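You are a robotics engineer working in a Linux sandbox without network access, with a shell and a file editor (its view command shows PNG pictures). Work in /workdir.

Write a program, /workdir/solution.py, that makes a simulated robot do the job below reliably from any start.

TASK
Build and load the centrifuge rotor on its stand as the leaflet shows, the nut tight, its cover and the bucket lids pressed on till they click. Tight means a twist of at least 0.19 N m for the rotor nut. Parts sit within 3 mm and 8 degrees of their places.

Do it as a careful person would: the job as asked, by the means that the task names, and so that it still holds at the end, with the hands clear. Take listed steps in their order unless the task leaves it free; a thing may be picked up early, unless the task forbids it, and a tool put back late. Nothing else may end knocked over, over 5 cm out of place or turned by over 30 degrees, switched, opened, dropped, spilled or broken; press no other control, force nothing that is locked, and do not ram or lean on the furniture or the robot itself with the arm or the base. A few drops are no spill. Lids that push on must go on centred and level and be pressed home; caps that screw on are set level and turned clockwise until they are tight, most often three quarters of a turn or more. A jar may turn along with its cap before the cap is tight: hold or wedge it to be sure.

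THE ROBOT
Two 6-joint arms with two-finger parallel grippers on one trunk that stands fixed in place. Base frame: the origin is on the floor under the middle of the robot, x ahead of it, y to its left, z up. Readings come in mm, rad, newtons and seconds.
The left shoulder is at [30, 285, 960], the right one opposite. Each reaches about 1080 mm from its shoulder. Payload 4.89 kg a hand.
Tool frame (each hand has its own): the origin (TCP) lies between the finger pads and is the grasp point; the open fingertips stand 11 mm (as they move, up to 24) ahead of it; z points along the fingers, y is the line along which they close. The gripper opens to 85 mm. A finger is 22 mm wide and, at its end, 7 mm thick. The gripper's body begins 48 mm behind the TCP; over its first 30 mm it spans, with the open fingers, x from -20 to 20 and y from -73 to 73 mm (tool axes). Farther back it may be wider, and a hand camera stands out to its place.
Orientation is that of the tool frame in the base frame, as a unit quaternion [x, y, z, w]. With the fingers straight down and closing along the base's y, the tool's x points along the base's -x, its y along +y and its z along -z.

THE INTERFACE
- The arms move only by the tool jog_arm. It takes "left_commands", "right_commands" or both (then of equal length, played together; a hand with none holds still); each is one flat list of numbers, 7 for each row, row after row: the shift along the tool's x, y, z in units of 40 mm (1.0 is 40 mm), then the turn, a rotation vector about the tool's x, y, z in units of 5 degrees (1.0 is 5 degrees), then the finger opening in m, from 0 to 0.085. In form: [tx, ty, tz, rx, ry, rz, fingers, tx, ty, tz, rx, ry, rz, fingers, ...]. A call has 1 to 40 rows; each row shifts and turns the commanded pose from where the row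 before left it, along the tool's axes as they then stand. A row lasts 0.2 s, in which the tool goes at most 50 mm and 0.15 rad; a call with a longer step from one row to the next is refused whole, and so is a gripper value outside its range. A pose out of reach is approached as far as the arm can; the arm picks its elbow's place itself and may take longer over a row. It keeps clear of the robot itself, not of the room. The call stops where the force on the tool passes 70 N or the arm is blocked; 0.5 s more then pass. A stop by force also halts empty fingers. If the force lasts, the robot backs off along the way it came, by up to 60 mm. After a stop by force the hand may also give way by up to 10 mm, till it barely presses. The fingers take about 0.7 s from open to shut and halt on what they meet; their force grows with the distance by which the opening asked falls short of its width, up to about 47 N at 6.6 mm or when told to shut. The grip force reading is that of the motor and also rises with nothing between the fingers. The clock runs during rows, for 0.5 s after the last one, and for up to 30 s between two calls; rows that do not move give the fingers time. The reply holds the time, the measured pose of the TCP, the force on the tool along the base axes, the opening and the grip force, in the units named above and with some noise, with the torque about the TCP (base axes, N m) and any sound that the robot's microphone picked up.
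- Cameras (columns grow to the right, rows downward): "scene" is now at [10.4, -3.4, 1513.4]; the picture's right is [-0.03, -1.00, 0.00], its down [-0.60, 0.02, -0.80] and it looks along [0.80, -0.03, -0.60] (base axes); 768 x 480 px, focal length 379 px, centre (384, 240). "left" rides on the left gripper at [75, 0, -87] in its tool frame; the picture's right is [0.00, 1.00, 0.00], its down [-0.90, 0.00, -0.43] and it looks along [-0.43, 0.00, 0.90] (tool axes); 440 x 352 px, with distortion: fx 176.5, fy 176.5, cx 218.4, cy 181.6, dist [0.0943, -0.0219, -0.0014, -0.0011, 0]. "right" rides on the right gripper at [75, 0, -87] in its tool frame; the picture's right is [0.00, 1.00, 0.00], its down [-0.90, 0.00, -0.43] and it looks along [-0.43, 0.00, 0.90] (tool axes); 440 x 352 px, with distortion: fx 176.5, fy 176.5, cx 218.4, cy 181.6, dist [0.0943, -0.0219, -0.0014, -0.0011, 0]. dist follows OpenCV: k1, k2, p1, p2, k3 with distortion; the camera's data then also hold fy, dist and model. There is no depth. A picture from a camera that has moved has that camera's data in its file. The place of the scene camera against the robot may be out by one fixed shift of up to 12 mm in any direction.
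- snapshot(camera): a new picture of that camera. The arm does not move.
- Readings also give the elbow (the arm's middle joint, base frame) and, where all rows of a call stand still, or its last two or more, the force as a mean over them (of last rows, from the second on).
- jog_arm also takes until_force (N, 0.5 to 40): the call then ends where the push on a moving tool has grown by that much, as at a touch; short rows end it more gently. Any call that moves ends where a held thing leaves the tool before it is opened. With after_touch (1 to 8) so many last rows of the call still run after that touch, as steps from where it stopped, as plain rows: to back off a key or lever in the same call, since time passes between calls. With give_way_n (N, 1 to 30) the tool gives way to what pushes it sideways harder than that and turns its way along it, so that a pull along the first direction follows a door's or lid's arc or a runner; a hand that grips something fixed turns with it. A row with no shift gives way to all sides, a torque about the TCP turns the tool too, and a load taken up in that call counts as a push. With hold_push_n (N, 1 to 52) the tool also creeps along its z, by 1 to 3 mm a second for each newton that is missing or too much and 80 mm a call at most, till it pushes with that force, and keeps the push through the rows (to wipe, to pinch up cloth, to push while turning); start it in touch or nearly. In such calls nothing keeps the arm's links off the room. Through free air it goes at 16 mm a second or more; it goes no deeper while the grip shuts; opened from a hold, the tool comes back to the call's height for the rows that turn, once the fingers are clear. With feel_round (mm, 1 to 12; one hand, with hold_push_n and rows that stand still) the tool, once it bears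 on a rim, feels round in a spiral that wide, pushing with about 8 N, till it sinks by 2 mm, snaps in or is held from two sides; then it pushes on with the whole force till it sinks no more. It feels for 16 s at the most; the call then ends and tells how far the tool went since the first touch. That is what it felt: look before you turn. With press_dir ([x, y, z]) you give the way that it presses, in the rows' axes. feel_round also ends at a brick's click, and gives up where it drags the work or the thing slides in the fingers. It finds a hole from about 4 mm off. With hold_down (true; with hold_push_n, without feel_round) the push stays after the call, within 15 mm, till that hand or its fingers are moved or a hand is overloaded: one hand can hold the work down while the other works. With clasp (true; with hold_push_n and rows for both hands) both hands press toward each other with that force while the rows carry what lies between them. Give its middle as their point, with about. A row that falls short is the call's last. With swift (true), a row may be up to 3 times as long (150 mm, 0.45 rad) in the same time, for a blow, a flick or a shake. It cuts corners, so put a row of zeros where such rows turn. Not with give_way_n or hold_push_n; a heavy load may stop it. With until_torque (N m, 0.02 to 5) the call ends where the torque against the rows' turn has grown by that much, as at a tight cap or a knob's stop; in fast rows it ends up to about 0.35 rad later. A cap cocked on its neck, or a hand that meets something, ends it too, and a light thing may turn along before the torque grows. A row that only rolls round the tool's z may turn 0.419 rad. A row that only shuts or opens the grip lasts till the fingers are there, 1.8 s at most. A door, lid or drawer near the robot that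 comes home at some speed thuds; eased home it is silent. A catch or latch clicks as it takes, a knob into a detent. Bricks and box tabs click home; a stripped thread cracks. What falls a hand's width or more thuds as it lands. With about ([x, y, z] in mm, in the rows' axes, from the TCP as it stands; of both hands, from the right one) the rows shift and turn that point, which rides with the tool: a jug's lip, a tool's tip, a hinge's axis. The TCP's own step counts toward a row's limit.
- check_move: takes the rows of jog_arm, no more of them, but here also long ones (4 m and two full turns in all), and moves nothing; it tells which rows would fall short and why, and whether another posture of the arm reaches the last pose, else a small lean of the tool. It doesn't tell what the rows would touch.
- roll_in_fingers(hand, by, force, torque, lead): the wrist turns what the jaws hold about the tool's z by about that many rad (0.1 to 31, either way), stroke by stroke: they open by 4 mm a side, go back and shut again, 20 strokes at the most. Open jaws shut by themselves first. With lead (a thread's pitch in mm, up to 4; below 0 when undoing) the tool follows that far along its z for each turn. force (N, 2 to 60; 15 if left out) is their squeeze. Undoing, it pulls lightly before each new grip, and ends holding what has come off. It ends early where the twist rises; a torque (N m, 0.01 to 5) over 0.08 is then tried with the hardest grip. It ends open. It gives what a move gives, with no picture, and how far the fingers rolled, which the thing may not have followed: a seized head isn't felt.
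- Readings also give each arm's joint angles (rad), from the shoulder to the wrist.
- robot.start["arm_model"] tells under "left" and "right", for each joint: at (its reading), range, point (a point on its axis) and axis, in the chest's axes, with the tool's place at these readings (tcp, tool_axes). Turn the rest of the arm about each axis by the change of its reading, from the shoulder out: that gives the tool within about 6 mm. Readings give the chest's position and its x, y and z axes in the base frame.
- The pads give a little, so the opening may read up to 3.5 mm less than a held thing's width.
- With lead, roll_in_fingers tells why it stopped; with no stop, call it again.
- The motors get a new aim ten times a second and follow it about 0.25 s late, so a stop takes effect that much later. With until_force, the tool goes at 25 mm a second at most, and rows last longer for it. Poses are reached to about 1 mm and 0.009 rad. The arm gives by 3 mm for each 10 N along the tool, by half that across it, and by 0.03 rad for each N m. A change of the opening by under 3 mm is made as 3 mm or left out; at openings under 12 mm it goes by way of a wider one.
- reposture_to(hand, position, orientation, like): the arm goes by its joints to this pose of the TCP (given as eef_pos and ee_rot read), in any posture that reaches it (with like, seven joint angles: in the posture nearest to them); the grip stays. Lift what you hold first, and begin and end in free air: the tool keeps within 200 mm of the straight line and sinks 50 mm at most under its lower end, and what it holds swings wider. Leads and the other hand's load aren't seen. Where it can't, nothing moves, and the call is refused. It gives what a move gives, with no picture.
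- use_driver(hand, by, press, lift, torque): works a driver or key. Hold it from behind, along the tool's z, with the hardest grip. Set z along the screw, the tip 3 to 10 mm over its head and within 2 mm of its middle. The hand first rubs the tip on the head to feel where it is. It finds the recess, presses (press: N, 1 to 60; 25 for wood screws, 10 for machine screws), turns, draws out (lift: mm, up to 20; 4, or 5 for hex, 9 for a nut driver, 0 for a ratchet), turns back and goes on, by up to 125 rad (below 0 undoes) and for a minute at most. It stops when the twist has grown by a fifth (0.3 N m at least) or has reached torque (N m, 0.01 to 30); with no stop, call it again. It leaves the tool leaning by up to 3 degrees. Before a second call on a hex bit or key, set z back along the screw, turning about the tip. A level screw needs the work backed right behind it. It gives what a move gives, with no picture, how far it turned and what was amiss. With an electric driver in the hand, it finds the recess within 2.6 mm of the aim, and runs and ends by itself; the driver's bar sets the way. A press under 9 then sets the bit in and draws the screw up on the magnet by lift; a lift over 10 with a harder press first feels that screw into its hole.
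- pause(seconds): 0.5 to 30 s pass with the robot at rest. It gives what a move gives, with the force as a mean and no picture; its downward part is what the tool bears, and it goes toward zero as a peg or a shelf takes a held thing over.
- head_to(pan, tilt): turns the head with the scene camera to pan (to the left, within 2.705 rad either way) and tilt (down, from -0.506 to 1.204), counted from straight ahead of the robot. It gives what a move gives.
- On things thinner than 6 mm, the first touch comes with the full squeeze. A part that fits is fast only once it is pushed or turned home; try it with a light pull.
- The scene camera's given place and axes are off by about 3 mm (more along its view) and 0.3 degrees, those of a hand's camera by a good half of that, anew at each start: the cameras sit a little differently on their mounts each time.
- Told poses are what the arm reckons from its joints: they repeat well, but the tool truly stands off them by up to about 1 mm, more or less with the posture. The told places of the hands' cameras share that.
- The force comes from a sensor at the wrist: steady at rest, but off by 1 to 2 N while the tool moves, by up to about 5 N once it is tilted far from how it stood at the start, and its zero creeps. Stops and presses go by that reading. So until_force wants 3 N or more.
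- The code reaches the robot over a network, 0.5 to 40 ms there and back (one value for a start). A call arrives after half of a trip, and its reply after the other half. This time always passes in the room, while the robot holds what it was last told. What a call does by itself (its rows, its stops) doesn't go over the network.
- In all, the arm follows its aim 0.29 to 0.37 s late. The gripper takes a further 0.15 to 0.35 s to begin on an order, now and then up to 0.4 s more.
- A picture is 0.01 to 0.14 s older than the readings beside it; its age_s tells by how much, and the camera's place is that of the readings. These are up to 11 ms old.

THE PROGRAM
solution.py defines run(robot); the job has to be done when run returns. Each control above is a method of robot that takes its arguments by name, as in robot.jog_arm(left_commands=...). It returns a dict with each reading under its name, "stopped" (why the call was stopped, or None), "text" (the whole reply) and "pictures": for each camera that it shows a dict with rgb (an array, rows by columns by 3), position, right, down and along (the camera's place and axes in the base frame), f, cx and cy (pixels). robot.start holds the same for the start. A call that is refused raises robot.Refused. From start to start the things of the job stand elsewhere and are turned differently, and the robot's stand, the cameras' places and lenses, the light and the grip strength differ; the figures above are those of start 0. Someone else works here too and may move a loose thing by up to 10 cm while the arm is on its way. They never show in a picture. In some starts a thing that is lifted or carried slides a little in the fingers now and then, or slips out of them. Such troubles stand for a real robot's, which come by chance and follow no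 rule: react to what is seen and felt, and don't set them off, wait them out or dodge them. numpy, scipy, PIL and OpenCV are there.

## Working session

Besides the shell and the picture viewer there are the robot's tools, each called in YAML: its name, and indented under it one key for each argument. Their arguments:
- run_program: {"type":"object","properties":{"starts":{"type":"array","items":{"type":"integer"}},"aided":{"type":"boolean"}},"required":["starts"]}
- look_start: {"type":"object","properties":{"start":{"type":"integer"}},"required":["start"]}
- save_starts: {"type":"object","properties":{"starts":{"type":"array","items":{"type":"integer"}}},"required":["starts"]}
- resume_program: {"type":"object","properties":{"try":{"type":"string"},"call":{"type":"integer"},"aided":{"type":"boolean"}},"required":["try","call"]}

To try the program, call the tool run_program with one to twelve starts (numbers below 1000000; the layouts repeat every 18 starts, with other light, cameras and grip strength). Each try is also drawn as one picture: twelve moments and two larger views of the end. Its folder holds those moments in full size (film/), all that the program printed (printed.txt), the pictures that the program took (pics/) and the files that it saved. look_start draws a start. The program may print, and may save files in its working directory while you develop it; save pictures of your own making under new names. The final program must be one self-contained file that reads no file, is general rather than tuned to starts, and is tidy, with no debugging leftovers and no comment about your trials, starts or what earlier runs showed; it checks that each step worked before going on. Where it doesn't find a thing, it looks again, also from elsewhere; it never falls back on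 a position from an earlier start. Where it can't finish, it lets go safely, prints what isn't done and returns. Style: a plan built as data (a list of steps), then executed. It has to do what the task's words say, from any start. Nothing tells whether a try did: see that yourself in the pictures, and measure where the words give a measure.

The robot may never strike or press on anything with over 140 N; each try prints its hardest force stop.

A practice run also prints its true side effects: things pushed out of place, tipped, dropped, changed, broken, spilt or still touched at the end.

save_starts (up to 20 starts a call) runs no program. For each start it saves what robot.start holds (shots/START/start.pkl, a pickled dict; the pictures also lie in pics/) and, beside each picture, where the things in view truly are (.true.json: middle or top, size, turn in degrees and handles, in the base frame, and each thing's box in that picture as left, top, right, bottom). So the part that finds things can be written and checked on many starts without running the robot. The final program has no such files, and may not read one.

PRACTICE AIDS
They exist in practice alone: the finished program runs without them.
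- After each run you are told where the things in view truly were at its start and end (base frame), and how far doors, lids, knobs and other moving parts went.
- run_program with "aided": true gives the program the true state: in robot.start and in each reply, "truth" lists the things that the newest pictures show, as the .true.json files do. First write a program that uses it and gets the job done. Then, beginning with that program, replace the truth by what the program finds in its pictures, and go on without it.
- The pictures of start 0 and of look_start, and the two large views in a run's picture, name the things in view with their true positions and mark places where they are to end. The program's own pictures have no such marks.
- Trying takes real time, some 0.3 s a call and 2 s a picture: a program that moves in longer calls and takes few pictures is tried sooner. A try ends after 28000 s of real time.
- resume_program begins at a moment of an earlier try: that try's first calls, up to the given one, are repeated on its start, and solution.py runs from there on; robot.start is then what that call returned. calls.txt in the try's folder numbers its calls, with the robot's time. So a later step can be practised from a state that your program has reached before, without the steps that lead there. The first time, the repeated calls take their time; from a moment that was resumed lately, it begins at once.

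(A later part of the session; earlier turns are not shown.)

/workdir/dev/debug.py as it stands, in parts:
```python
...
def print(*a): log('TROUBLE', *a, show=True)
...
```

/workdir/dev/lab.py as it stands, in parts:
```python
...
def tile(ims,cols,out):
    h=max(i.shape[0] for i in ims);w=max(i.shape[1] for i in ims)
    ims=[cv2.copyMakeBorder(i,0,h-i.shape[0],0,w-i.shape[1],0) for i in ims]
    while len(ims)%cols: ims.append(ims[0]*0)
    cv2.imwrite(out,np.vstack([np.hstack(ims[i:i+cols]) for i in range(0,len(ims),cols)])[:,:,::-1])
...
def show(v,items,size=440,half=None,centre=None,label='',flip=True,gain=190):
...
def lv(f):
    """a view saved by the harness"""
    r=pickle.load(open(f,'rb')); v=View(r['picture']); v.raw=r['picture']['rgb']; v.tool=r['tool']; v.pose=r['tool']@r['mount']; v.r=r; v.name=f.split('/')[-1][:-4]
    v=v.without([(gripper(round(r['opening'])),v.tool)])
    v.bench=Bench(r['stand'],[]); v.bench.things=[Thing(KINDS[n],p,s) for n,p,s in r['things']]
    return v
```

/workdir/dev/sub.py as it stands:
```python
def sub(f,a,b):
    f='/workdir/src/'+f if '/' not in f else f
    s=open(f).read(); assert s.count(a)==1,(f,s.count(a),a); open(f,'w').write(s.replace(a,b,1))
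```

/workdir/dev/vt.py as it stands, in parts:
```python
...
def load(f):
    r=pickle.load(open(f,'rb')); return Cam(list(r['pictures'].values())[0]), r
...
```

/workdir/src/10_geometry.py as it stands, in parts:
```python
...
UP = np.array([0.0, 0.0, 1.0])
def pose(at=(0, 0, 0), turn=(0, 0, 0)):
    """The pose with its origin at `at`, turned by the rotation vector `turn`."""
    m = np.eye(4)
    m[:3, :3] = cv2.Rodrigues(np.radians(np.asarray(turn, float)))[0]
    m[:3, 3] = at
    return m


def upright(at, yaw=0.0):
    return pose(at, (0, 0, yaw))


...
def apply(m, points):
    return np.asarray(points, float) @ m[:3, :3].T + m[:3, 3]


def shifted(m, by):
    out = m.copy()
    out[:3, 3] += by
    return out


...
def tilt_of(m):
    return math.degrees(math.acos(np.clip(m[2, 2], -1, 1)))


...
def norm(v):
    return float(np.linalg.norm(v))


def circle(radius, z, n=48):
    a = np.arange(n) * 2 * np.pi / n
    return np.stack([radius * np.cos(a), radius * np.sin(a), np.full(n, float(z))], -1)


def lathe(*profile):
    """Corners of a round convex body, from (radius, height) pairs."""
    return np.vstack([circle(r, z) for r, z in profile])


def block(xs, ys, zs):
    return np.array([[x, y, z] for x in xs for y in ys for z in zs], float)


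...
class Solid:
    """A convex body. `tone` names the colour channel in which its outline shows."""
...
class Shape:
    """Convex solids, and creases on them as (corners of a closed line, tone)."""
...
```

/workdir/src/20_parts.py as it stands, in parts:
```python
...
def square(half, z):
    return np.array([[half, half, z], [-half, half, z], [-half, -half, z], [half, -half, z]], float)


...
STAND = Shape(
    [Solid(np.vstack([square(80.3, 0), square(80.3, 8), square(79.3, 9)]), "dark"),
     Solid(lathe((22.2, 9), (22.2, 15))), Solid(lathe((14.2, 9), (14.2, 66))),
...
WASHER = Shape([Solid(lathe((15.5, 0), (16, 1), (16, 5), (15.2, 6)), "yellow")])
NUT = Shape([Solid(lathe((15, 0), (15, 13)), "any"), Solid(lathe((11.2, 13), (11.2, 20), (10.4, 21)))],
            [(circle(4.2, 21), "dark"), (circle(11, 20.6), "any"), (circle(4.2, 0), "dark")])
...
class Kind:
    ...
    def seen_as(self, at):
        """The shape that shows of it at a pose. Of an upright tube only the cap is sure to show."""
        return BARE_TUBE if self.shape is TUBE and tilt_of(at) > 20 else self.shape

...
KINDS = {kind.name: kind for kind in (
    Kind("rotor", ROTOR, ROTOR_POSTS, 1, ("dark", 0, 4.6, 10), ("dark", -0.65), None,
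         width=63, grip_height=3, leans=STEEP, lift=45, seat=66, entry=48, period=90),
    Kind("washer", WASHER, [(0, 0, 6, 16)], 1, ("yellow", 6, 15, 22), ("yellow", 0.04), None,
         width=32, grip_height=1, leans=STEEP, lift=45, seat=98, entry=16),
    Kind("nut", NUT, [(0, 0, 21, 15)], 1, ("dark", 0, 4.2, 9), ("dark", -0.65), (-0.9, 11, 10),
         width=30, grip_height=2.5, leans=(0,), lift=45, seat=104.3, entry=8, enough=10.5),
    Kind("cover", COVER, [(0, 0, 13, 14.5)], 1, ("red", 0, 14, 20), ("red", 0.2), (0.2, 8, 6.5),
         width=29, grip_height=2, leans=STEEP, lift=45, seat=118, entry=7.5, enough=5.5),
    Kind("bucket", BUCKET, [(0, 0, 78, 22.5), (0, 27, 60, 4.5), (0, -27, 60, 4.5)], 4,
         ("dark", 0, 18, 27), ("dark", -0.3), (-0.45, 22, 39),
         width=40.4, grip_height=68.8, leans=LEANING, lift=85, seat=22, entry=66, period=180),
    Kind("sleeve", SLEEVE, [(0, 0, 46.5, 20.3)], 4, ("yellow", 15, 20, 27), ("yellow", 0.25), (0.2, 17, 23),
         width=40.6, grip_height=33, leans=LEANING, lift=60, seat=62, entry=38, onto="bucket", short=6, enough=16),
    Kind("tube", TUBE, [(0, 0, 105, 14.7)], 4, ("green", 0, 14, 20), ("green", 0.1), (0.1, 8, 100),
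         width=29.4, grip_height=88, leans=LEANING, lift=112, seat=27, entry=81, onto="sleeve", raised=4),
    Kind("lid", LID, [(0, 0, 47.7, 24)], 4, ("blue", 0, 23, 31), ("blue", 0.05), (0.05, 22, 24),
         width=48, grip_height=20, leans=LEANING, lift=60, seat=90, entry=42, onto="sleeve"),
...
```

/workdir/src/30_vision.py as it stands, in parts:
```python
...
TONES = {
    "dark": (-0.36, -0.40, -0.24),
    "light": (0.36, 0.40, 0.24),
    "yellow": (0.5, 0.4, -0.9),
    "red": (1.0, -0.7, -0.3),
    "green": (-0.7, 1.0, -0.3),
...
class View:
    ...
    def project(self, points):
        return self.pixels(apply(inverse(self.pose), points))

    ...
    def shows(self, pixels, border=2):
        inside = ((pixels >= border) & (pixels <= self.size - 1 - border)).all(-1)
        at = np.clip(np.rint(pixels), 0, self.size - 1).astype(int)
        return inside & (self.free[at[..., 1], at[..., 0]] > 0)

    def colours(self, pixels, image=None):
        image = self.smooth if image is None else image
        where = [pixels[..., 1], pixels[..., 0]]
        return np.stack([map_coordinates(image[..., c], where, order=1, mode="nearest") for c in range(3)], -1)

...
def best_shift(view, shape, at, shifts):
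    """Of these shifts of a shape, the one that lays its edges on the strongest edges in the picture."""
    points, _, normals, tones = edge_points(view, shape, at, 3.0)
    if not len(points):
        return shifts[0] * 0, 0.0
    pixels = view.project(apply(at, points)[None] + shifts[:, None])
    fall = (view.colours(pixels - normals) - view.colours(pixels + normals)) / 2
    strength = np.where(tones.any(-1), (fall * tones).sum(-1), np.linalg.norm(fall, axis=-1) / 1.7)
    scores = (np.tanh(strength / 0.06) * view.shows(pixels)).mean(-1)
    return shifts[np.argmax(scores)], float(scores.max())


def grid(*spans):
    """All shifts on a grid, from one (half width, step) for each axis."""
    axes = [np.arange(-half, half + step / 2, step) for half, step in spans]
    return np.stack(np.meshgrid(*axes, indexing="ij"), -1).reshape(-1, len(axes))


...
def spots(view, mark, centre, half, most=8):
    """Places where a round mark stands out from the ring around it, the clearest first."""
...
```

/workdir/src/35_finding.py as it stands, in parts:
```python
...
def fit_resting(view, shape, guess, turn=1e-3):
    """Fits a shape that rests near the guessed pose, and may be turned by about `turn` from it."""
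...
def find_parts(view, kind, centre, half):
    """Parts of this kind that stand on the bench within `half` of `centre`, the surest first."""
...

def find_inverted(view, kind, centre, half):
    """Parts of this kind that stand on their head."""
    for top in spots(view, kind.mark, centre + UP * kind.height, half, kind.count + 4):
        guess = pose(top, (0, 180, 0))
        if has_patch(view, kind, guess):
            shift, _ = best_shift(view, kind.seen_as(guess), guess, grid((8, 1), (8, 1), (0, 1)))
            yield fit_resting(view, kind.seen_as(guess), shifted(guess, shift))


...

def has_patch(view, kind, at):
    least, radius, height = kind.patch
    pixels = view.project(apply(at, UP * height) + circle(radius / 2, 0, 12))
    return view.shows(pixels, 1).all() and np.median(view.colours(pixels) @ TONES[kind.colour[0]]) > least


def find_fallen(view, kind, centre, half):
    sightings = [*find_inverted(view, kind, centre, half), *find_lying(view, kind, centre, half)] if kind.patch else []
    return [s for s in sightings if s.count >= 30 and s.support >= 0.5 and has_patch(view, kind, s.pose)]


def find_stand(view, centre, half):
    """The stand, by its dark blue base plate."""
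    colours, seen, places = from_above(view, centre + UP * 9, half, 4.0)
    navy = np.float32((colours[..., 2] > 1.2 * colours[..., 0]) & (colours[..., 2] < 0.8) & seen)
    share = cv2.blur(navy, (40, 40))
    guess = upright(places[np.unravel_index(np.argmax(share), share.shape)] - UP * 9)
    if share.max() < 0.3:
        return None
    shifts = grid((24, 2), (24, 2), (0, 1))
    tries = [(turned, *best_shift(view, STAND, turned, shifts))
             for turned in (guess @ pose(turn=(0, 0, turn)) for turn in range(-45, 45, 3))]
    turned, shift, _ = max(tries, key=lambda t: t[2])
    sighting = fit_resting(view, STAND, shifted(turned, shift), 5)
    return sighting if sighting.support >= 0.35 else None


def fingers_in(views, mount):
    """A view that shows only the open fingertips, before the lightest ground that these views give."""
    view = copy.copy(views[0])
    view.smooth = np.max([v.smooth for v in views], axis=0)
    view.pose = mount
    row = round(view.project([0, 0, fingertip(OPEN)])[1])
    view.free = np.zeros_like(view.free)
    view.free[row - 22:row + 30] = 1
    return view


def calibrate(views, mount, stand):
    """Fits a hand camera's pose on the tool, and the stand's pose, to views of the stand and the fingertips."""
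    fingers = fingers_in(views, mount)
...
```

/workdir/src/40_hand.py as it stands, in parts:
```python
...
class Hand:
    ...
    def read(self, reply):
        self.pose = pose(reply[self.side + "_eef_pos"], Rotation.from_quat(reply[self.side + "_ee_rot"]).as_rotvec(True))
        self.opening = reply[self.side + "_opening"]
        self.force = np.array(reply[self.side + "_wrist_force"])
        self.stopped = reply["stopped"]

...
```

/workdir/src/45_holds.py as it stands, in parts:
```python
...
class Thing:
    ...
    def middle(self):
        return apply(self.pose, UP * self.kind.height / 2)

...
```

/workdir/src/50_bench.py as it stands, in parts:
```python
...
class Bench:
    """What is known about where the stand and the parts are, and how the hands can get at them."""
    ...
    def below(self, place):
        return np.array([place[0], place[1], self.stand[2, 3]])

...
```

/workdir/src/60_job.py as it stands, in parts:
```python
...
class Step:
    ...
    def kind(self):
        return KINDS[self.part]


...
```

```bash
cd /workdir && cat > tmp/fall2.py <<'EOF'
import sys,time; sys.path.insert(0,'dev')
from lab import *
R=pickle.load(open('tmp/fall.pkl','rb'))
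tot=dict(ok=0,wrong=0,ghost=0)
for f,t,out in R:
    if not out: continue
    r=pickle.load(open(f,'rb')); things=[(n,p,apply(p,UP*KINDS[n].height/2)) for n,p,s in r['things']]
    groups={}; ghosts=[]
    for n,p,s,c,w in out:
        m=apply(p,UP*KINDS[n].height/2)
        near=[(norm((m-t[2])[:2]),i) for i,t in enumerate(things) if t[0]==n]
        d,i=min(near)
        if d<45:
            q=things[i][1]; ang=math.degrees(math.acos(np.clip(p[:3,2]@q[:3,2],-1,1)))
            groups.setdefault(i,[]).append((w,ang<35 and d<25,round(tilt_of(p)),round(s,2),c,round(ang),round(d)))
        else: ghosts.append((n,m[:2].round().tolist(),round(tilt_of(p)),round(s,2),c,round(w,1)))
    line=[]
    for i,g in groups.items():
        g.sort(reverse=True); n,q,m=things[i]; good=[x for x in g if x[1]]; bad=[x for x in g if not x[1]]
        if not g[0][1]: tot['wrong']+=1; line.append('WRONG %s%s t%d: %s vs %s'%(n,m[:2].round(),tilt_of(q),np.round(g[0],2).tolist(),good and np.round(good[0],2).tolist()))
        else: tot['ok']+=1
        if g[0][1] and tilt_of(q)>20: line.append('%s t%d %.1f/%.1f'%(n,tilt_of(q),g[0][0],bad[0][0] if bad else 0))
    ghosts=[g for g in ghosts if g[-1]>3]; tot['ghost']+=len(ghosts)
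    print(f[5:8],f[-8:-4],'; '.join(line),ghosts or '')
print(tot)
EOF
python3 tmp/fall2.py | cut -c1-420
```

```text
022 0027  
022 0038 WRONG nut[646. 155.] t90: [2.21, 0.0, 180.0, 0.58, 89.0, 90.0, 6.0] vs [] 
022 0040  
022 0043 WRONG nut[646. 155.] t90: [2.1, 0.0, 0.0, 0.56, 100.0, 90.0, 15.0] vs [] 
022 0046  
022 0059 nut t180 4.5/0.0 
022 0061 WRONG nut[646. 155.] t180: [1.46, 0.0, 90.0, 0.54, 57.0, 90.0, 10.0] vs [1.41, 1.0, 180.0, 0.51, 74.0, 0.0, 4.0] 
022 0063  
022 0074 cover t90 4.9/0.0; WRONG bucket[ 858. -223.] t0: [1.22, 0.0, 180.0, 0.51, 59.0, 180.0, 28.0] vs [] 
022 0076 cover t90 4.2/3.0 
022 0079 cover t90 4.9/3.5 [('nut', [643.0, -16.0], 90, 0.77, 56, 3.1)]
022 0081 nut t180 4.1/1.5; cover t90 5.2/4.1 
022 0083 WRONG bucket[ 858. -223.] t0: [4.87, 0.0, 180.0, 0.8, 116.0, 180.0, 5.0] vs [3.92, 1.0, 0.0, 0.67, 153.0, 0.0, 6.0] 
022 0096 lid t90 5.4/0.0 
022 0098 lid t90 5.5/0.0 
022 0100  
022 0111 WRONG lid[ 644. -510.] t180: [5.36, 0.0, 0.0, 0.74, 193.0, 180.0, 8.0] vs [5.17, 1.0, 180.0, 0.7, 213.0, 0.0, 8.0] 
022 0113 lid t180 6.1/5.4 
022 0115  
022 0126 WRONG lid[ 645. -160.] t90: [4.21, 0.0, 90.0, 0.66, 187.0, 180.0, 1.0] vs [2.3, 1.0, 90.0, 0.53, 169.0, 0.0, 2.0] 
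022 0129 lid t90 5.5/3.7 
022 0132 WRONG sleeve[ 761. -301.] t0: [1.66, 0.0, 86.0, 0.52, 94.0, 86.0, 10.0] vs []; lid t90 7.8/3.4 
022 0134  
022 0145 WRONG lid[ 644. -510.] t180: [5.03, 0.0, 0.0, 0.76, 148.0, 180.0, 8.0] vs []; lid t90 6.5/3.7 
022 0147 sleeve t86 4.6/0.0 
022 0149 sleeve t86 4.3/0.0 
022 0151 sleeve t86 3.6/1.8; lid t180 9.1/6.1 
022 0153 WRONG cover[627. -41.] t90: [1.05, 0.0, 0.0, 0.56, 25.0, 90.0, 38.0] vs []; lid t90 5.0/3.7 
022 0164  
022 0166  
022 0168  
022 0170 WRONG bucket[ 859. -222.] t0: [5.04, 0.0, 180.0, 0.81, 118.0, 180.0, 1.0] vs [4.59, 1.0, 0.0, 0.69, 177.0, 0.0, 1.0] 
022 0182 sleeve t86 4.8/3.0 
022 0184 WRONG bucket[ 970. -393.] t0: [5.56, 0.0, 180.0, 0.88, 112.0, 180.0, 1.0] vs [] 
022 0186 WRONG bucket[ 970. -393.] t0: [1.52, 0.0, 90.0, 0.55, 56.0, 90.0, 1.0] vs [] 
022 0188 sleeve t86 4.8/0.0; lid t180 5.1/0.0 
022 0199  
022 0201 WRONG bucket[ 970. -393.] t0: [1.56, 0.0, 180.0, 0.54, 71.0, 180.0, 6.0] vs []; bucket t180 2.9/0.0 
022 0203 WRONG nut[1019.  -20.] t0: [1.56, 0.0, 90.0, 0.62, 32.0, 90.0, 24.0] vs [] 
022 0215 WRONG cover[627. -41.] t90: [2.06, 0.0, 0.0, 0.68, 40.0, 90.0, 31.0] vs []; lid t90 4.6/3.7 
022 0217 WRONG nut[1019.  -20.] t0: [1.69, 0.0, 90.0, 0.56, 62.0, 90.0, 36.0] vs [] 
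022 0219 WRONG bucket[ 964. -206.] t0: [3.65, 0.0, 180.0, 0.77, 77.0, 180.0, 1.0] vs [] 
022 0222  [('tube', [881.0, 399.0], 0, 0.98, 41, 4.0), ('tube', [902.0, 451.0], 0, 0.89, 37, 3.3)]
022 0233 tube t88 4.5/0.0 
022 0235 tube t88 6.6/0.0 
022 0237 tube t88 7.2/0.0 
022 0239 tube t88 4.5/0.0 [('nut', [693.0, 347.0], 180, 0.82, 51, 3.4), ('nut', [696.0, 531.0], 90, 0.79, 56, 3.3)]
022 0241 nut t180 3.7/0.0; WRONG cover[627. -41.] t90: [2.83, 0.0, 90.0, 0.83, 35.0, 4.0, 28.0] vs []; lid t90 5.1/4.0 
022 0243 WRONG nut[646. 155.] t180: [1.46, 0.0, 0.0, 0.53, 66.0, 180.0, 5.0] vs []; tube t88 5.1/0.0 
022 0245 tube t88 6.0/0.0 
022 0247  [('tube', [901.0, 451.0], 0, 1.0, 46, 4.4)]
022 0249 WRONG nut[1019.  -20.] t0: [1.28, 0.0, 90.0, 0.58, 31.0, 90.0, 24.0] vs [] 
022 0251 WRONG cover[627. -41.] t90: [2.18, 0.0, 90.0, 0.74, 31.0, 171.0, 23.0] vs [] 
022 0254 bucket t180 5.4/0.0; WRONG bucket[ 855. -161.] t90: [1.41, 0.0, 90.0, 0.51, 81.0, 178.0, 18.0] vs []; sleeve t86 5.9/0.0 
022 0256 WRONG cover[627. -41.] t90: [3.85, 0.0, 90.0, 1.0, 35.0, 180.0, 29.0] vs []; bucket t180 4.1/0.0; WRONG bucket[ 855. -161.] t90: [1.31, 0.0, 90.0, 0.52, 62.0, 179.0, 15.0] vs []; sleeve t86 4.5/0.0; lid t90 6.5/3.1; WRONG lid[ 644. -510.] t180: [2.4, 0.0, 90.0, 0.56, 128.0, 90.0, 13.0] vs [] 
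022 0258 nut t180 3.6/2.2; WRONG cover[627. -41.] t90: [3.38, 0.0, 90.0, 0.97, 30.0, 3.0, 29.0] vs []; lid t90 5.8/4.3 
022 0260 WRONG sleeve[ 854. -336.] t86: [1.37, 0.0, 180.0, 0.54, 54.0, 94.0, 10.0] vs []; sleeve t86 4.4/0.0; lid t90 6.2/3.4; WRONG lid[ 644. -510.] t180: [3.76, 0.0, 90.0, 0.65, 159.0, 90.0, 10.0] vs [] 
022 0262 bucket t180 5.3/0.0; sleeve t86 4.9/2.2; lid t180 4.6/3.8 
022 0264 sleeve t86 5.6/0.0 
022 0266 WRONG nut[1019.  -20.] t0: [1.56, 0.0, 90.0, 0.62, 32.0, 90.0, 36.0] vs [] 
022 0268 nut t180 2.5/1.4; WRONG nut[1019.  -20.] t0: [1.5, 0.0, 90.0, 0.56, 52.0, 90.0, 35.0] vs []; WRONG cover[627. -41.] t90: [4.11, 0.0, 90.0, 1.0, 40.0, 179.0, 28.0] vs [] [('washer', [638.0, -13.0], 0, 0.93, 40, 3.6)]
021 0091 cover t180 3.8/2.5; WRONG bucket[ 858. -223.] t0: [3.39, 0.0, 180.0, 0.72, 85.0, 180.0, 10.0] vs []; WRONG bucket[ 963. -207.] t0: [2.8, 0.0, 180.0, 0.66, 80.0, 180.0, 9.0] vs [] 
021 0093 cover t180 5.8/4.5 [('washer', [648.0, -20.0], 0, 0.78, 54, 3.1)]
021 0095 WRONG bucket[ 858. -223.] t0: [5.29, 0.0, 180.0, 0.83, 120.0, 180.0, 4.0] vs [5.0, 1.0, 0.0, 0.75, 154.0, 0.0, 5.0] 
021 0106 WRONG lid[ 644. -510.] t90: [2.64, 0.0, 90.0, 0.58, 133.0, 92.0, 17.0] vs [] 
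021 0108 lid t90 5.1/2.6 
021 0110 lid t90 7.0/0.0 
021 0112  
{'ok': 178, 'wrong': 36, 'ghost': 8}
```

```bash
cd /workdir && cat > tmp/t1.py <<'EOF'
import sys,time; sys.path.insert(0,'dev')
from lab import *
ims=[]
for run,c,name,xy in [('022',40,'nut',(646,155)),('022',43,'nut',(646,155)),('022',61,'nut',(646,155)),('022',83,'bucket',(858,-223)),('022',170,'bucket',(858,-223)),('022',184,'bucket',(854,-476)),('022',186,'bucket',(854,-476)),('022',201,'bucket',(854,-406)),('022',254,'bucket',(855,-161)),('022',217,'bucket',(855,-161)),('022',126,'lid',(645,-160)),('022',111,'lid',(644,-510)),('022',145,'lid',(644,-510)),('022',164,'sleeve',(854,-336)),('022',166,'sleeve',(854,-336))]:
    v=lv(glob.glob('runs/%s*/v%04d.pkl'%(run,c))[0]); kind=KINDS[name]
    t=min((t for t in v.bench.things if t.kind is kind),key=lambda t:norm(t.middle[:2]-xy))
    sh,_=best_shift(v,kind.shape,t.pose,grid((12,1),(12,1),(0,1)))
    s=fit_resting(v,kind.shape,shifted(t.pose,sh),10 if 20<tilt_of(t.pose)<160 else 1e-3)
    least,radius,height=kind.patch
    px=v.project(apply(s.pose,UP*height)+circle(radius/2,0,12)); col=np.median(v.colours(px)@TONES[kind.colour[0]])
    top=v.project(apply(s.pose,circle(9,kind.height if tilt_of(t.pose)<90 else 0,12))); ct=np.median(v.colours(top)@TONES[kind.colour[0]])
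    ims.append(show(v,[(kind.shape,s.pose)],300,label='%d %.2f/%d c%.2f top%.2f'%(c,s.support,s.count,col,ct)))
tile(ims,5,'tmp/a.png')
EOF
python3 tmp/t1.py
```

```text
(no output)
```

View /workdir/tmp/a.png

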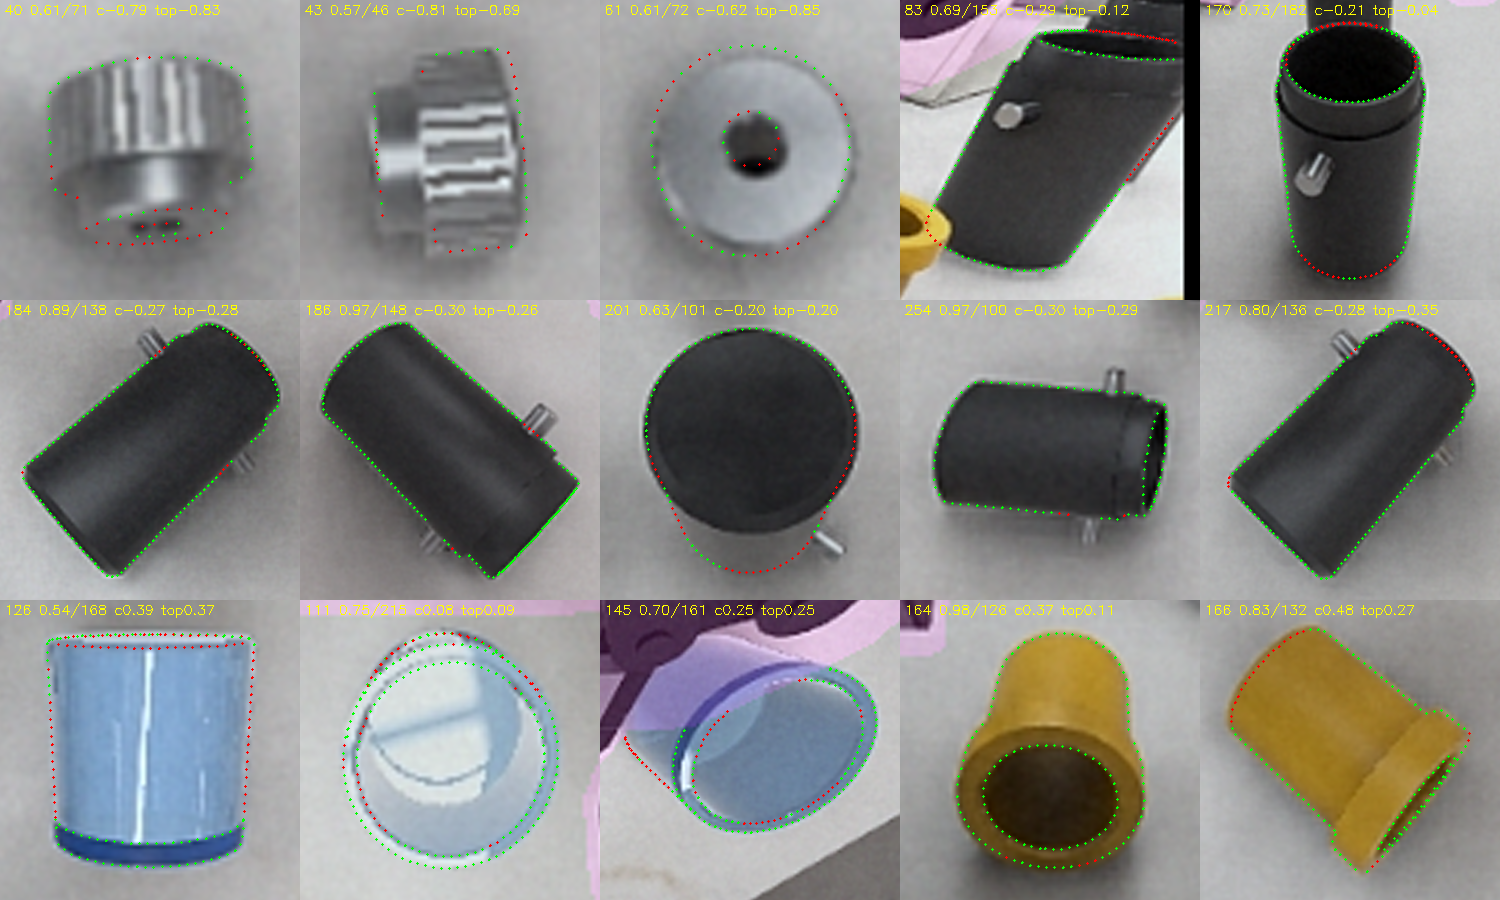

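```bash
cd /workdir && for d in runs/016* runs/018* runs/019*; do echo $d $(ls $d/v*.pkl | head -10 | sed 's/.*v0//; s/.pkl//' | tr '\n' ' ') $(grep -a -m1 "\] stand" $d/log.txt | cut -c1-70); done; python3 - <<'EOF'
import pickle,glob,json
r=pickle.load(open(sorted(glob.glob('/workdir/runs/016_start1/v*.pkl'))[0],'rb')); print(r.keys()); print([t for t in r['truth'] if 'stand' in t['name']])
EOF
```

```text
runs/016_start1 006 008 010 012 014 017 019 021 023 025 [25 68s] stand [820.91 50.27 899.74] yaw 0.1 tilt 0.0 [('bucket', [93
runs/016_start2 006 008 010 012 014 017 019 021 023 025 [25 69s] stand [821.06 49.51 900.3 ] yaw 0.1 tilt 0.0 [('bucket', [86
runs/016_start3 006 008 010 012 014 017 019 021 023 025 [25 69s] stand [821.23 49.75 899.57] yaw 0.2 tilt 0.0 [('bucket', [95
runs/016_start4 006 008 010 012 014 017 019 021 023 025 [25 67s] stand [821.19 49.5 899.31] yaw 0.0 tilt 0.0 [('bucket', [89
runs/016_start5 006 008 010 012 014 017 019 021 023 025 [25 68s] stand [820.48 49.14 898.25] yaw -0.2 tilt 0.0 [('bucket', [8
runs/016_start6 006 008 010 012 014 017 019 021 023 025 [25 68s] stand [821.22 49.33 899.08] yaw 0.1 tilt 0.0 [('bucket', [86
runs/018_start3 109 111 113 117 119 124 128 130 135 139
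runs/019_start6 108 110 112 116 118 123 127 129 134 138
dict_keys(['picture', 'tool', 'mount', 'opening', 'side', 'grip', 'load', 'truth', 'stand', 'things'])
[]
```

```bash
cd /workdir && cat > tmp/t2.py <<'EOF'
import sys,time; sys.path.insert(0,'dev')
import lab
from lab import *
def stand(half,h=9,ch=1):
    return Shape(
    [Solid(np.vstack([square(half, 0), square(half, h-ch), square(half-ch, h)]), "dark"),
     Solid(lathe((22.2, 9), (22.2, 15))), Solid(lathe((14.2, 9), (14.2, 66))),
     Solid(block((-7, 7), (-7, 7), (66, 80))), Solid(lathe((4, 66), (4, 113), (3, 114)), "any")],
    [(circle(22.2, 15.2), "light"), (circle(14.2, 66), "any")])
for half,h in ((80.3,9),(80,9),(80,8)):
    lab.STAND=stand(half,h); print(half,h); E=[]
    for k in range(1,7):
        row=[]
        for cs in ((6,8,10),(17,19,21)):
            V=[lv('runs/016_start%d/v%04d.pkl'%(k,c)) for c in cs]
            m,s,sup=calibrate(V,V[0].r['mount'],V[0].r['stand']); E.append(s[:3,3]-[820,50,900])
            row.append('%s %.2f'%(E[-1],sup))
        print('  ',k,row)
    E=np.array(E); print('  mean R',E[::2].mean(0),'L',E[1::2].mean(0),'sd',E[::2].std(0),E[1::2].std(0))
EOF
python3 tmp/t2.py
```

```text
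80.3 9
   1 ['[0.91 1.14 0.42] 0.96', '[ 0.91  0.27 -0.26] 0.93']
   2 ['[ 0.68  0.64 -0.75] 0.94', '[ 1.06 -0.49  0.3 ] 0.95']
   3 ['[0.98 0.64 0.03] 0.95', '[ 1.23 -0.25 -0.43] 0.95']
   4 ['[ 0.82  0.95 -0.2 ] 0.95', '[ 1.19 -0.5  -0.69] 0.94']
   5 ['[0.73 1.08 0.05] 0.96', '[ 0.48 -0.86 -1.75] 0.93']
   6 ['[ 1.09  0.57 -0.6 ] 0.96', '[ 1.22 -0.67 -0.92] 0.96']
  mean R [ 0.87  0.83 -0.17] L [ 1.01 -0.42 -0.62] sd [0.14 0.23 0.4 ] [0.27 0.36 0.63]
80 9
   1 ['[0.53 0.88 1.16] 0.96', '[0.51 0.47 0.47] 0.93']
   2 ['[ 0.29  0.36 -0.05] 0.94', '[ 0.65 -0.3   1.01] 0.95']
   3 ['[0.53 0.42 0.76] 0.96', '[ 0.78 -0.04  0.26] 0.95']
   4 ['[0.39 0.69 0.46] 0.95', '[ 0.75 -0.28  0.01] 0.94']
   5 ['[0.36 0.82 0.82] 0.96', '[ 0.09 -0.65 -1.02] 0.93']
   6 ['[0.7  0.3  0.12] 0.96', '[ 0.81 -0.5  -0.19] 0.96']
  mean R [0.47 0.58 0.54] L [ 0.6  -0.22  0.09] sd [0.13 0.23 0.42] [0.25 0.36 0.63]
80 8
   1 ['[0.   0.66 2.08] 0.93', '[0.09 0.72 1.42] 0.92']
   2 ['[-0.16  0.09  0.85] 0.93', '[ 0.26 -0.12  1.98] 0.94']
   3 ['[0.13 0.07 1.68] 0.93', '[0.36 0.14 1.17] 0.94']
   4 ['[-0.06  0.46  1.42] 0.93', '[ 0.32 -0.12  0.94] 0.91']
   5 ['[-0.13  0.61  1.72] 0.93', '[-0.38 -0.43 -0.16] 0.92']
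   6 ['[0.21 0.01 1.01] 0.94', '[ 0.41 -0.38  0.79] 0.93']
  mean R [-0.    0.32  1.46] L [ 0.17 -0.03  1.02] sd [0.13 0.27 0.42] [0.27 0.38 0.65]
```

```bash
cd /workdir && cat > tmp/e.py <<'EOF'
import sys; sys.path.insert(0,'dev')
from sub import sub
P='20_parts.py'
sub(P,'square(80.3, 0), square(80.3, 8), square(79.3, 9)','square(80.1, 0), square(80.1, 8), square(79.1, 9)')
sub(P,'Solid(lathe((11.2, 13), (11.2, 20), (10.4, 21)))]','Solid(lathe((11.2, 13), (11.2, 20), (10.4, 21)), "any")]')
F='35_finding.py'
s=open('src/'+F).read()
a=s.index('def find_inverted'); b=s.index('def find_stand(')
s=s[:a]+'''def has_patch(view, kind, at):
    least, radius, height = kind.patch
    pixels = view.project(apply(at, UP * height) + circle(radius / 2, 0, 12))
    pixels = pixels[view.shows(pixels, 1)]
    return len(pixels) >= 6 and np.median(view.colours(pixels) @ TONES[kind.colour[0]]) > least


def find_inverted(view, kind, centre, half):
    """Parts of this kind that stand on their head."""
    for top in spots(view, kind.mark, centre + UP * kind.height, half, kind.count + 4):
        guess = pose(top, (0, 180, 0))
        if has_patch(view, kind, guess):
            shift, _ = best_shift(view, kind.shape, guess, grid((10, 1), (10, 1), (0, 1)))
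            yield fit_resting(view, kind.shape, shifted(guess, shift))


def find_lying(view, kind, centre, half):
    """Parts of this kind that lie on their side, each both ways round."""
    _, radius, height = kind.patch
    lying = kind.lying(centre, 0)
    patch, shape = apply(lying, UP * height), kind.seen_as(lying)
    shifts = grid((8 + max(min(height, kind.height - height) - radius, 0) // 2 * 2, 2), (8, 2), (0, 1))
    yaws = np.linspace(0, 360, 24 + int(kind.height / 5) * 2, endpoint=False)
    for spot in spots(view, (kind.colour[0], 0, radius, 2 * radius), patch, half, kind.count + 4):
        guesses = [upright(spot, yaw) @ shifted(lying, -patch) for yaw in yaws]
        if has_patch(view, kind, guesses[0]):
            tries = [best_shift(view, shape, guess, apply(upright((0, 0, 0), yaw), shifts)) for guess, yaw in zip(guesses, yaws)]
            first = max(range(len(tries)), key=lambda k: tries[k][1])
            for k in (first, first - len(tries) // 2):
                yield fit_resting(view, shape, shifted(guesses[k], tries[k][0]), 10)


def find_fallen(view, kind, centre, half):
    sightings = [*find_lying(view, kind, centre, half)] if kind.patch else []
    if kind.patch and kind.height < 50:
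        sightings += find_inverted(view, kind, centre, half)
    return [s for s in sightings if s.count >= 30 and s.support >= 0.5 and has_patch(view, kind, s.pose)]


'''+s[b:]
open('src/'+F,'w').write(s)
sub('30_vision.py','''    return shifts[np.argmax(scores)], float(scores.max())''','''    return shifts[np.argmax(scores)], float(scores.max())''')
sub('../dev/lab.py' if 0 else '/workdir/dev/lab.py',"v.bench=Bench(r['stand'],[]);","v.bench=Bench(shifted(r['stand'],UP*(0.9 if f.split('runs/')[-1][:3]<'023' else 0)),[]);")
EOF
python3 tmp/e.py; cat > tmp/t1.py <<'EOF'
import sys,time; sys.path.insert(0,'dev')
from lab import *
for run,c,name,xy in [('022',38,'nut',(646,155)),('022',40,'nut',(646,155)),('022',43,'nut',(646,155)),('022',46,'nut',(646,155)),('022',61,'nut',(646,155)),('022',243,'nut',(646,155)),('022',184,'bucket',(854,-476)),('022',186,'bucket',(854,-476)),('022',188,'bucket',(854,-476)),('022',254,'bucket',(855,-161)),('022',217,'bucket',(855,-161)),('022',100,'lid',(645,-510)),('022',126,'lid',(645,-160)),('022',111,'lid',(644,-510)),('022',145,'lid',(644,-510)),('022',164,'sleeve',(854,-336)),('022',166,'sleeve',(854,-336))]:
    v=lv(glob.glob('runs/%s*/v%04d.pkl'%(run,c))[0]); kind=KINDS[name]
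    t=min((t for t in v.bench.things if t.kind is kind),key=lambda t:norm(t.middle[:2]-xy))
    cen=v.bench.below(t.middle); t0=time.time()
    lying=kind.lying(cen,0); patch=apply(lying,UP*kind.patch[2]); r=kind.patch[1]
    sp=spots(v,(kind.colour[0],0,r,2*r),patch,130,8)
    S=[*find_lying(v,kind,cen,130),*find_inverted(v,kind,cen,130),*find_parts(v,kind,cen,130)]
    print(c,name,'t%d'%tilt_of(t.pose),'spots',[(s-t.middle)[:2].round().tolist() for s in sp if norm(s-t.middle)<60],'%.1fs'%(time.time()-t0))
    print('     ',[('%.1f'%s.weight,'%.2f'%s.support,round(tilt_of(s.pose)),round(math.degrees(math.acos(np.clip(s.pose[:3,2]@t.pose[:3,2],-1,1)))),round(norm(apply(s.pose,UP*kind.height/2)-t.middle))) for s in sorted(S,key=lambda s:-s.weight) if norm(apply(s.pose,UP*kind.height/2)-t.middle)<50])
EOF
python3 tmp/t1.py
```

```text
38 nut t90 spots [[-14.0, 21.0], [17.0, -6.0]] 0.7s
      [('1.0', '0.45', 90, 126, 6), ('0.9', '0.44', 90, 83, 15), ('0.5', '0.40', 90, 61, 5), ('0.3', '0.38', 90, 81, 18)]
40 nut t90 spots [[12.0, 13.0]] 0.7s
      [('1.2', '0.49', 180, 90, 12)]
43 nut t90 spots [[-7.0, -4.0]] 0.8s
      [('1.7', '0.52', 0, 90, 16), ('1.7', '0.52', 0, 90, 16), ('0.9', '0.46', 180, 90, 14)]
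46 nut t90 spots [[17.0, -6.0]] 0.6s
      [('0.8', '0.45', 180, 90, 12)]
61 nut t180 spots [[2.0, 8.0]] 0.7s
      [('1.4', '0.51', 180, 0, 4), ('0.8', '0.44', 90, 90, 10), ('0.6', '0.42', 90, 90, 10)]
243 nut t180 spots [[-10.0, 20.0]] 0.6s
      [('1.0', '0.47', 90, 90, 13), ('0.9', '0.47', 90, 90, 14)]
184 bucket t90 spots [[10.0, -28.0], [13.0, 18.0]] 1.5s
      [('6.8', '0.93', 90, 6, 11), ('6.7', '0.92', 90, 6, 11), ('6.1', '0.85', 90, 174, 11), ('6.1', '0.85', 90, 174, 11), ('-1.5', '0.21', 180, 90, 23)]
186 bucket t90 spots [[16.0, 27.0], [10.0, -23.0]] 1.3s
      [('7.5', '0.97', 90, 6, 12), ('5.7', '0.83', 90, 174, 11), ('2.0', '0.53', 90, 175, 14), ('1.5', '0.48', 90, 6, 12), ('-0.4', '0.32', 180, 90, 17)]
188 bucket t90 spots [[10.0, -31.0]] 0.4s
      [('3.3', '0.67', 90, 6, 12), ('3.2', '0.61', 90, 175, 12), ('0.2', '0.37', 180, 90, 19)]
254 bucket t90 spots [[10.0, 27.0]] 1.9s
      [('6.2', '0.97', 90, 1, 7), ('4.7', '0.87', 90, 178, 7), ('-0.1', '0.33', 180, 90, 37), ('-0.2', '0.32', 180, 90, 20)]
217 bucket t90 spots [[8.0, -31.0]] 1.1s
      [('5.2', '0.80', 90, 2, 7), ('-0.4', '0.31', 180, 90, 18), ('-0.5', '0.31', 90, 179, 10)]
100 lid t90 spots [[27.0, -12.0]] 0.5s
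      [('0.9', '0.41', 180, 90, 11), ('-1.3', '0.25', 90, 87, 22), ('-1.9', '0.20', 90, 96, 22), ('-2.5', '0.21', 180, 90, 39)]
126 lid t90 spots [[-6.0, -9.0]] 0.4s
      [('4.4', '0.67', 90, 180, 3), ('0.6', '0.40', 90, 1, 4), ('0.1', '0.36', 180, 90, 4)]
111 lid t180 spots [[-6.0, -12.0]] 0.2s
      [('6.5', '0.80', 180, 0, 8), ('4.2', '0.65', 0, 180, 8), ('0.1', '0.36', 90, 90, 7), ('-0.6', '0.30', 90, 90, 7)]
145 lid t180 spots [[32.0, 49.0], [-23.0, -12.0]] 0.2s
      [('5.3', '0.79', 0, 180, 8), ('5.0', '0.75', 180, 0, 8), ('0.3', '0.37', 90, 90, 30), ('-0.9', '0.29', 90, 90, 30)]
164 sleeve t86 spots [[31.0, 8.0]] 0.4s
      [('-0.9', '0.26', 86, 91, 30), ('-1.3', '0.21', 86, 90, 30)]
166 sleeve t86 spots [[14.0, 8.0]] 0.4s
      [('6.5', '0.92', 86, 2, 9), ('2.9', '0.62', 86, 172, 9), ('-1.6', '0.21', 180, 94, 15)]
```

```bash
cd /workdir && cat > tmp/e.py <<'EOF'
import sys; sys.path.insert(0,'dev')
from sub import sub
P='20_parts.py'
sub(P,'(-0.9, 11, 10)','(-0.95, 18, 10)')
sub(P,'(0.2, 8, 6.5)','(0.2, 15, 6.5)')
sub(P,'(-0.45, 22, 39)','(-0.45, 42, 39)')
sub(P,'(0.2, 17, 23)','(0.15, 30, 23)')
sub(P,'(0.1, 8, 100)','(0.1, 15, 100)')
sub(P,'(0.05, 22, 24)','(0.03, 33, 24)')
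F='35_finding.py'
sub(F,'circle(radius / 2, 0, 12)','circle(radius / 3, 0, 12)')
sub(F,'''    shifts = grid((8 + max(min(height, kind.height - height) - radius, 0) // 2 * 2, 2), (8, 2), (0, 1))
''','''    shifts = grid((radius // 4 * 2 + 2, 2), (radius // 4 * 2 + 2, 2), (0, 1))
''')
sub(F,'0, radius, 2 * radius)','0, radius, 1.3 * radius)')
sub(F,'best_shift(view, shape, guess, apply(upright((0, 0, 0), yaw), shifts)) for guess, yaw in zip(guesses, yaws)]','best_shift(view, shape, guess, shifts) for guess in guesses]')
EOF
python3 tmp/e.py; sed -i 's/0,r,2\*r/0,r,1.3*r/' tmp/t1.py; sed -i 's/UP\*(0.9 if/UP*(1.4 if/' dev/lab.py; python3 tmp/t1.py
```

```text
38 nut t90 spots [[9.0, 0.0]] 0.8s
      [('4.9', '0.80', 90, 1, 5), ('3.4', '0.73', 90, 180, 7)]
40 nut t90 spots [[2.0, 5.0]] 0.9s
      [('1.0', '0.47', 90, 152, 5), ('0.4', '0.40', 180, 90, 11), ('-0.4', '0.31', 90, 35, 10)]
43 nut t90 spots [[2.0, 5.0]] 0.9s
      [('1.8', '0.52', 0, 90, 15), ('0.9', '0.46', 180, 90, 13)]
46 nut t90 spots [[7.0, 3.0]] 0.8s
      [('1.1', '0.48', 180, 90, 12)]
61 nut t180 spots [[-9.0, 7.0]] 0.9s
      [('1.8', '0.57', 90, 90, 12), ('1.6', '0.54', 180, 0, 5), ('0.8', '0.44', 90, 90, 12)]
243 nut t180 spots [[-11.0, 23.0]] 0.7s
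      [('1.8', '0.57', 90, 90, 15), ('0.0', '0.35', 90, 90, 14)]
184 bucket t90 spots [[6.0, -4.0]] 2.1s
      [('6.6', '0.91', 90, 6, 11), ('6.0', '0.84', 90, 174, 11), ('-1.5', '0.21', 180, 90, 24)]
186 bucket t90 spots [[12.0, 1.0]] 1.5s
      [('7.6', '0.97', 90, 6, 12), ('5.7', '0.83', 90, 174, 11), ('-0.2', '0.33', 180, 90, 18)]
188 bucket t90 spots [[12.0, -4.0]] 0.8s
      [('6.2', '0.95', 90, 6, 11), ('3.1', '0.61', 90, 175, 12), ('0.7', '0.43', 180, 90, 19)]
254 bucket t90 spots [[1.0, -4.0]] 1.2s
      [('6.3', '0.98', 90, 1, 7), ('4.7', '0.87', 90, 179, 7), ('-0.3', '0.31', 180, 90, 38), ('-0.3', '0.31', 180, 90, 20)]
217 bucket t90 spots [[1.0, -4.0]] 1.6s
      [('6.8', '0.93', 90, 2, 7), ('6.2', '0.85', 90, 179, 7), ('-0.5', '0.30', 180, 90, 18)]
100 lid t90 spots [[-10.0, -10.0]] 1.5s
      [('7.2', '0.81', 90, 0, 11), ('4.7', '0.67', 90, 180, 11), ('0.8', '0.40', 180, 90, 11), ('-2.5', '0.21', 180, 90, 43)]
126 lid t90 spots [[-2.0, -2.0]] 1.3s
      [('4.5', '0.68', 90, 180, 3), ('2.3', '0.52', 90, 0, 3), ('-0.1', '0.34', 180, 90, 4)]
111 lid t180 spots [[2.0, -6.0]] 0.6s
      [('6.7', '0.80', 180, 0, 8), ('4.3', '0.66', 0, 180, 8), ('1.3', '0.44', 90, 90, 5), ('-0.4', '0.32', 90, 90, 6)]
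145 lid t180 spots [[-10.0, -10.0]] 1.2s
      [('5.4', '0.80', 0, 180, 8), ('4.8', '0.73', 180, 0, 8), ('0.2', '0.37', 90, 90, 29), ('-0.2', '0.34', 90, 90, 13)]
164 sleeve t86 spots [[20.0, 9.0]] 0.4s
      [('7.3', '1.00', 86, 2, 9), ('-1.6', '0.20', 86, 172, 16), ('-1.9', '0.19', 180, 94, 15)]
166 sleeve t86 spots [[1.0, 9.0]] 0.4s
      [('7.1', '0.97', 86, 2, 9), ('3.1', '0.64', 86, 172, 9), ('-1.6', '0.21', 180, 94, 15)]
```

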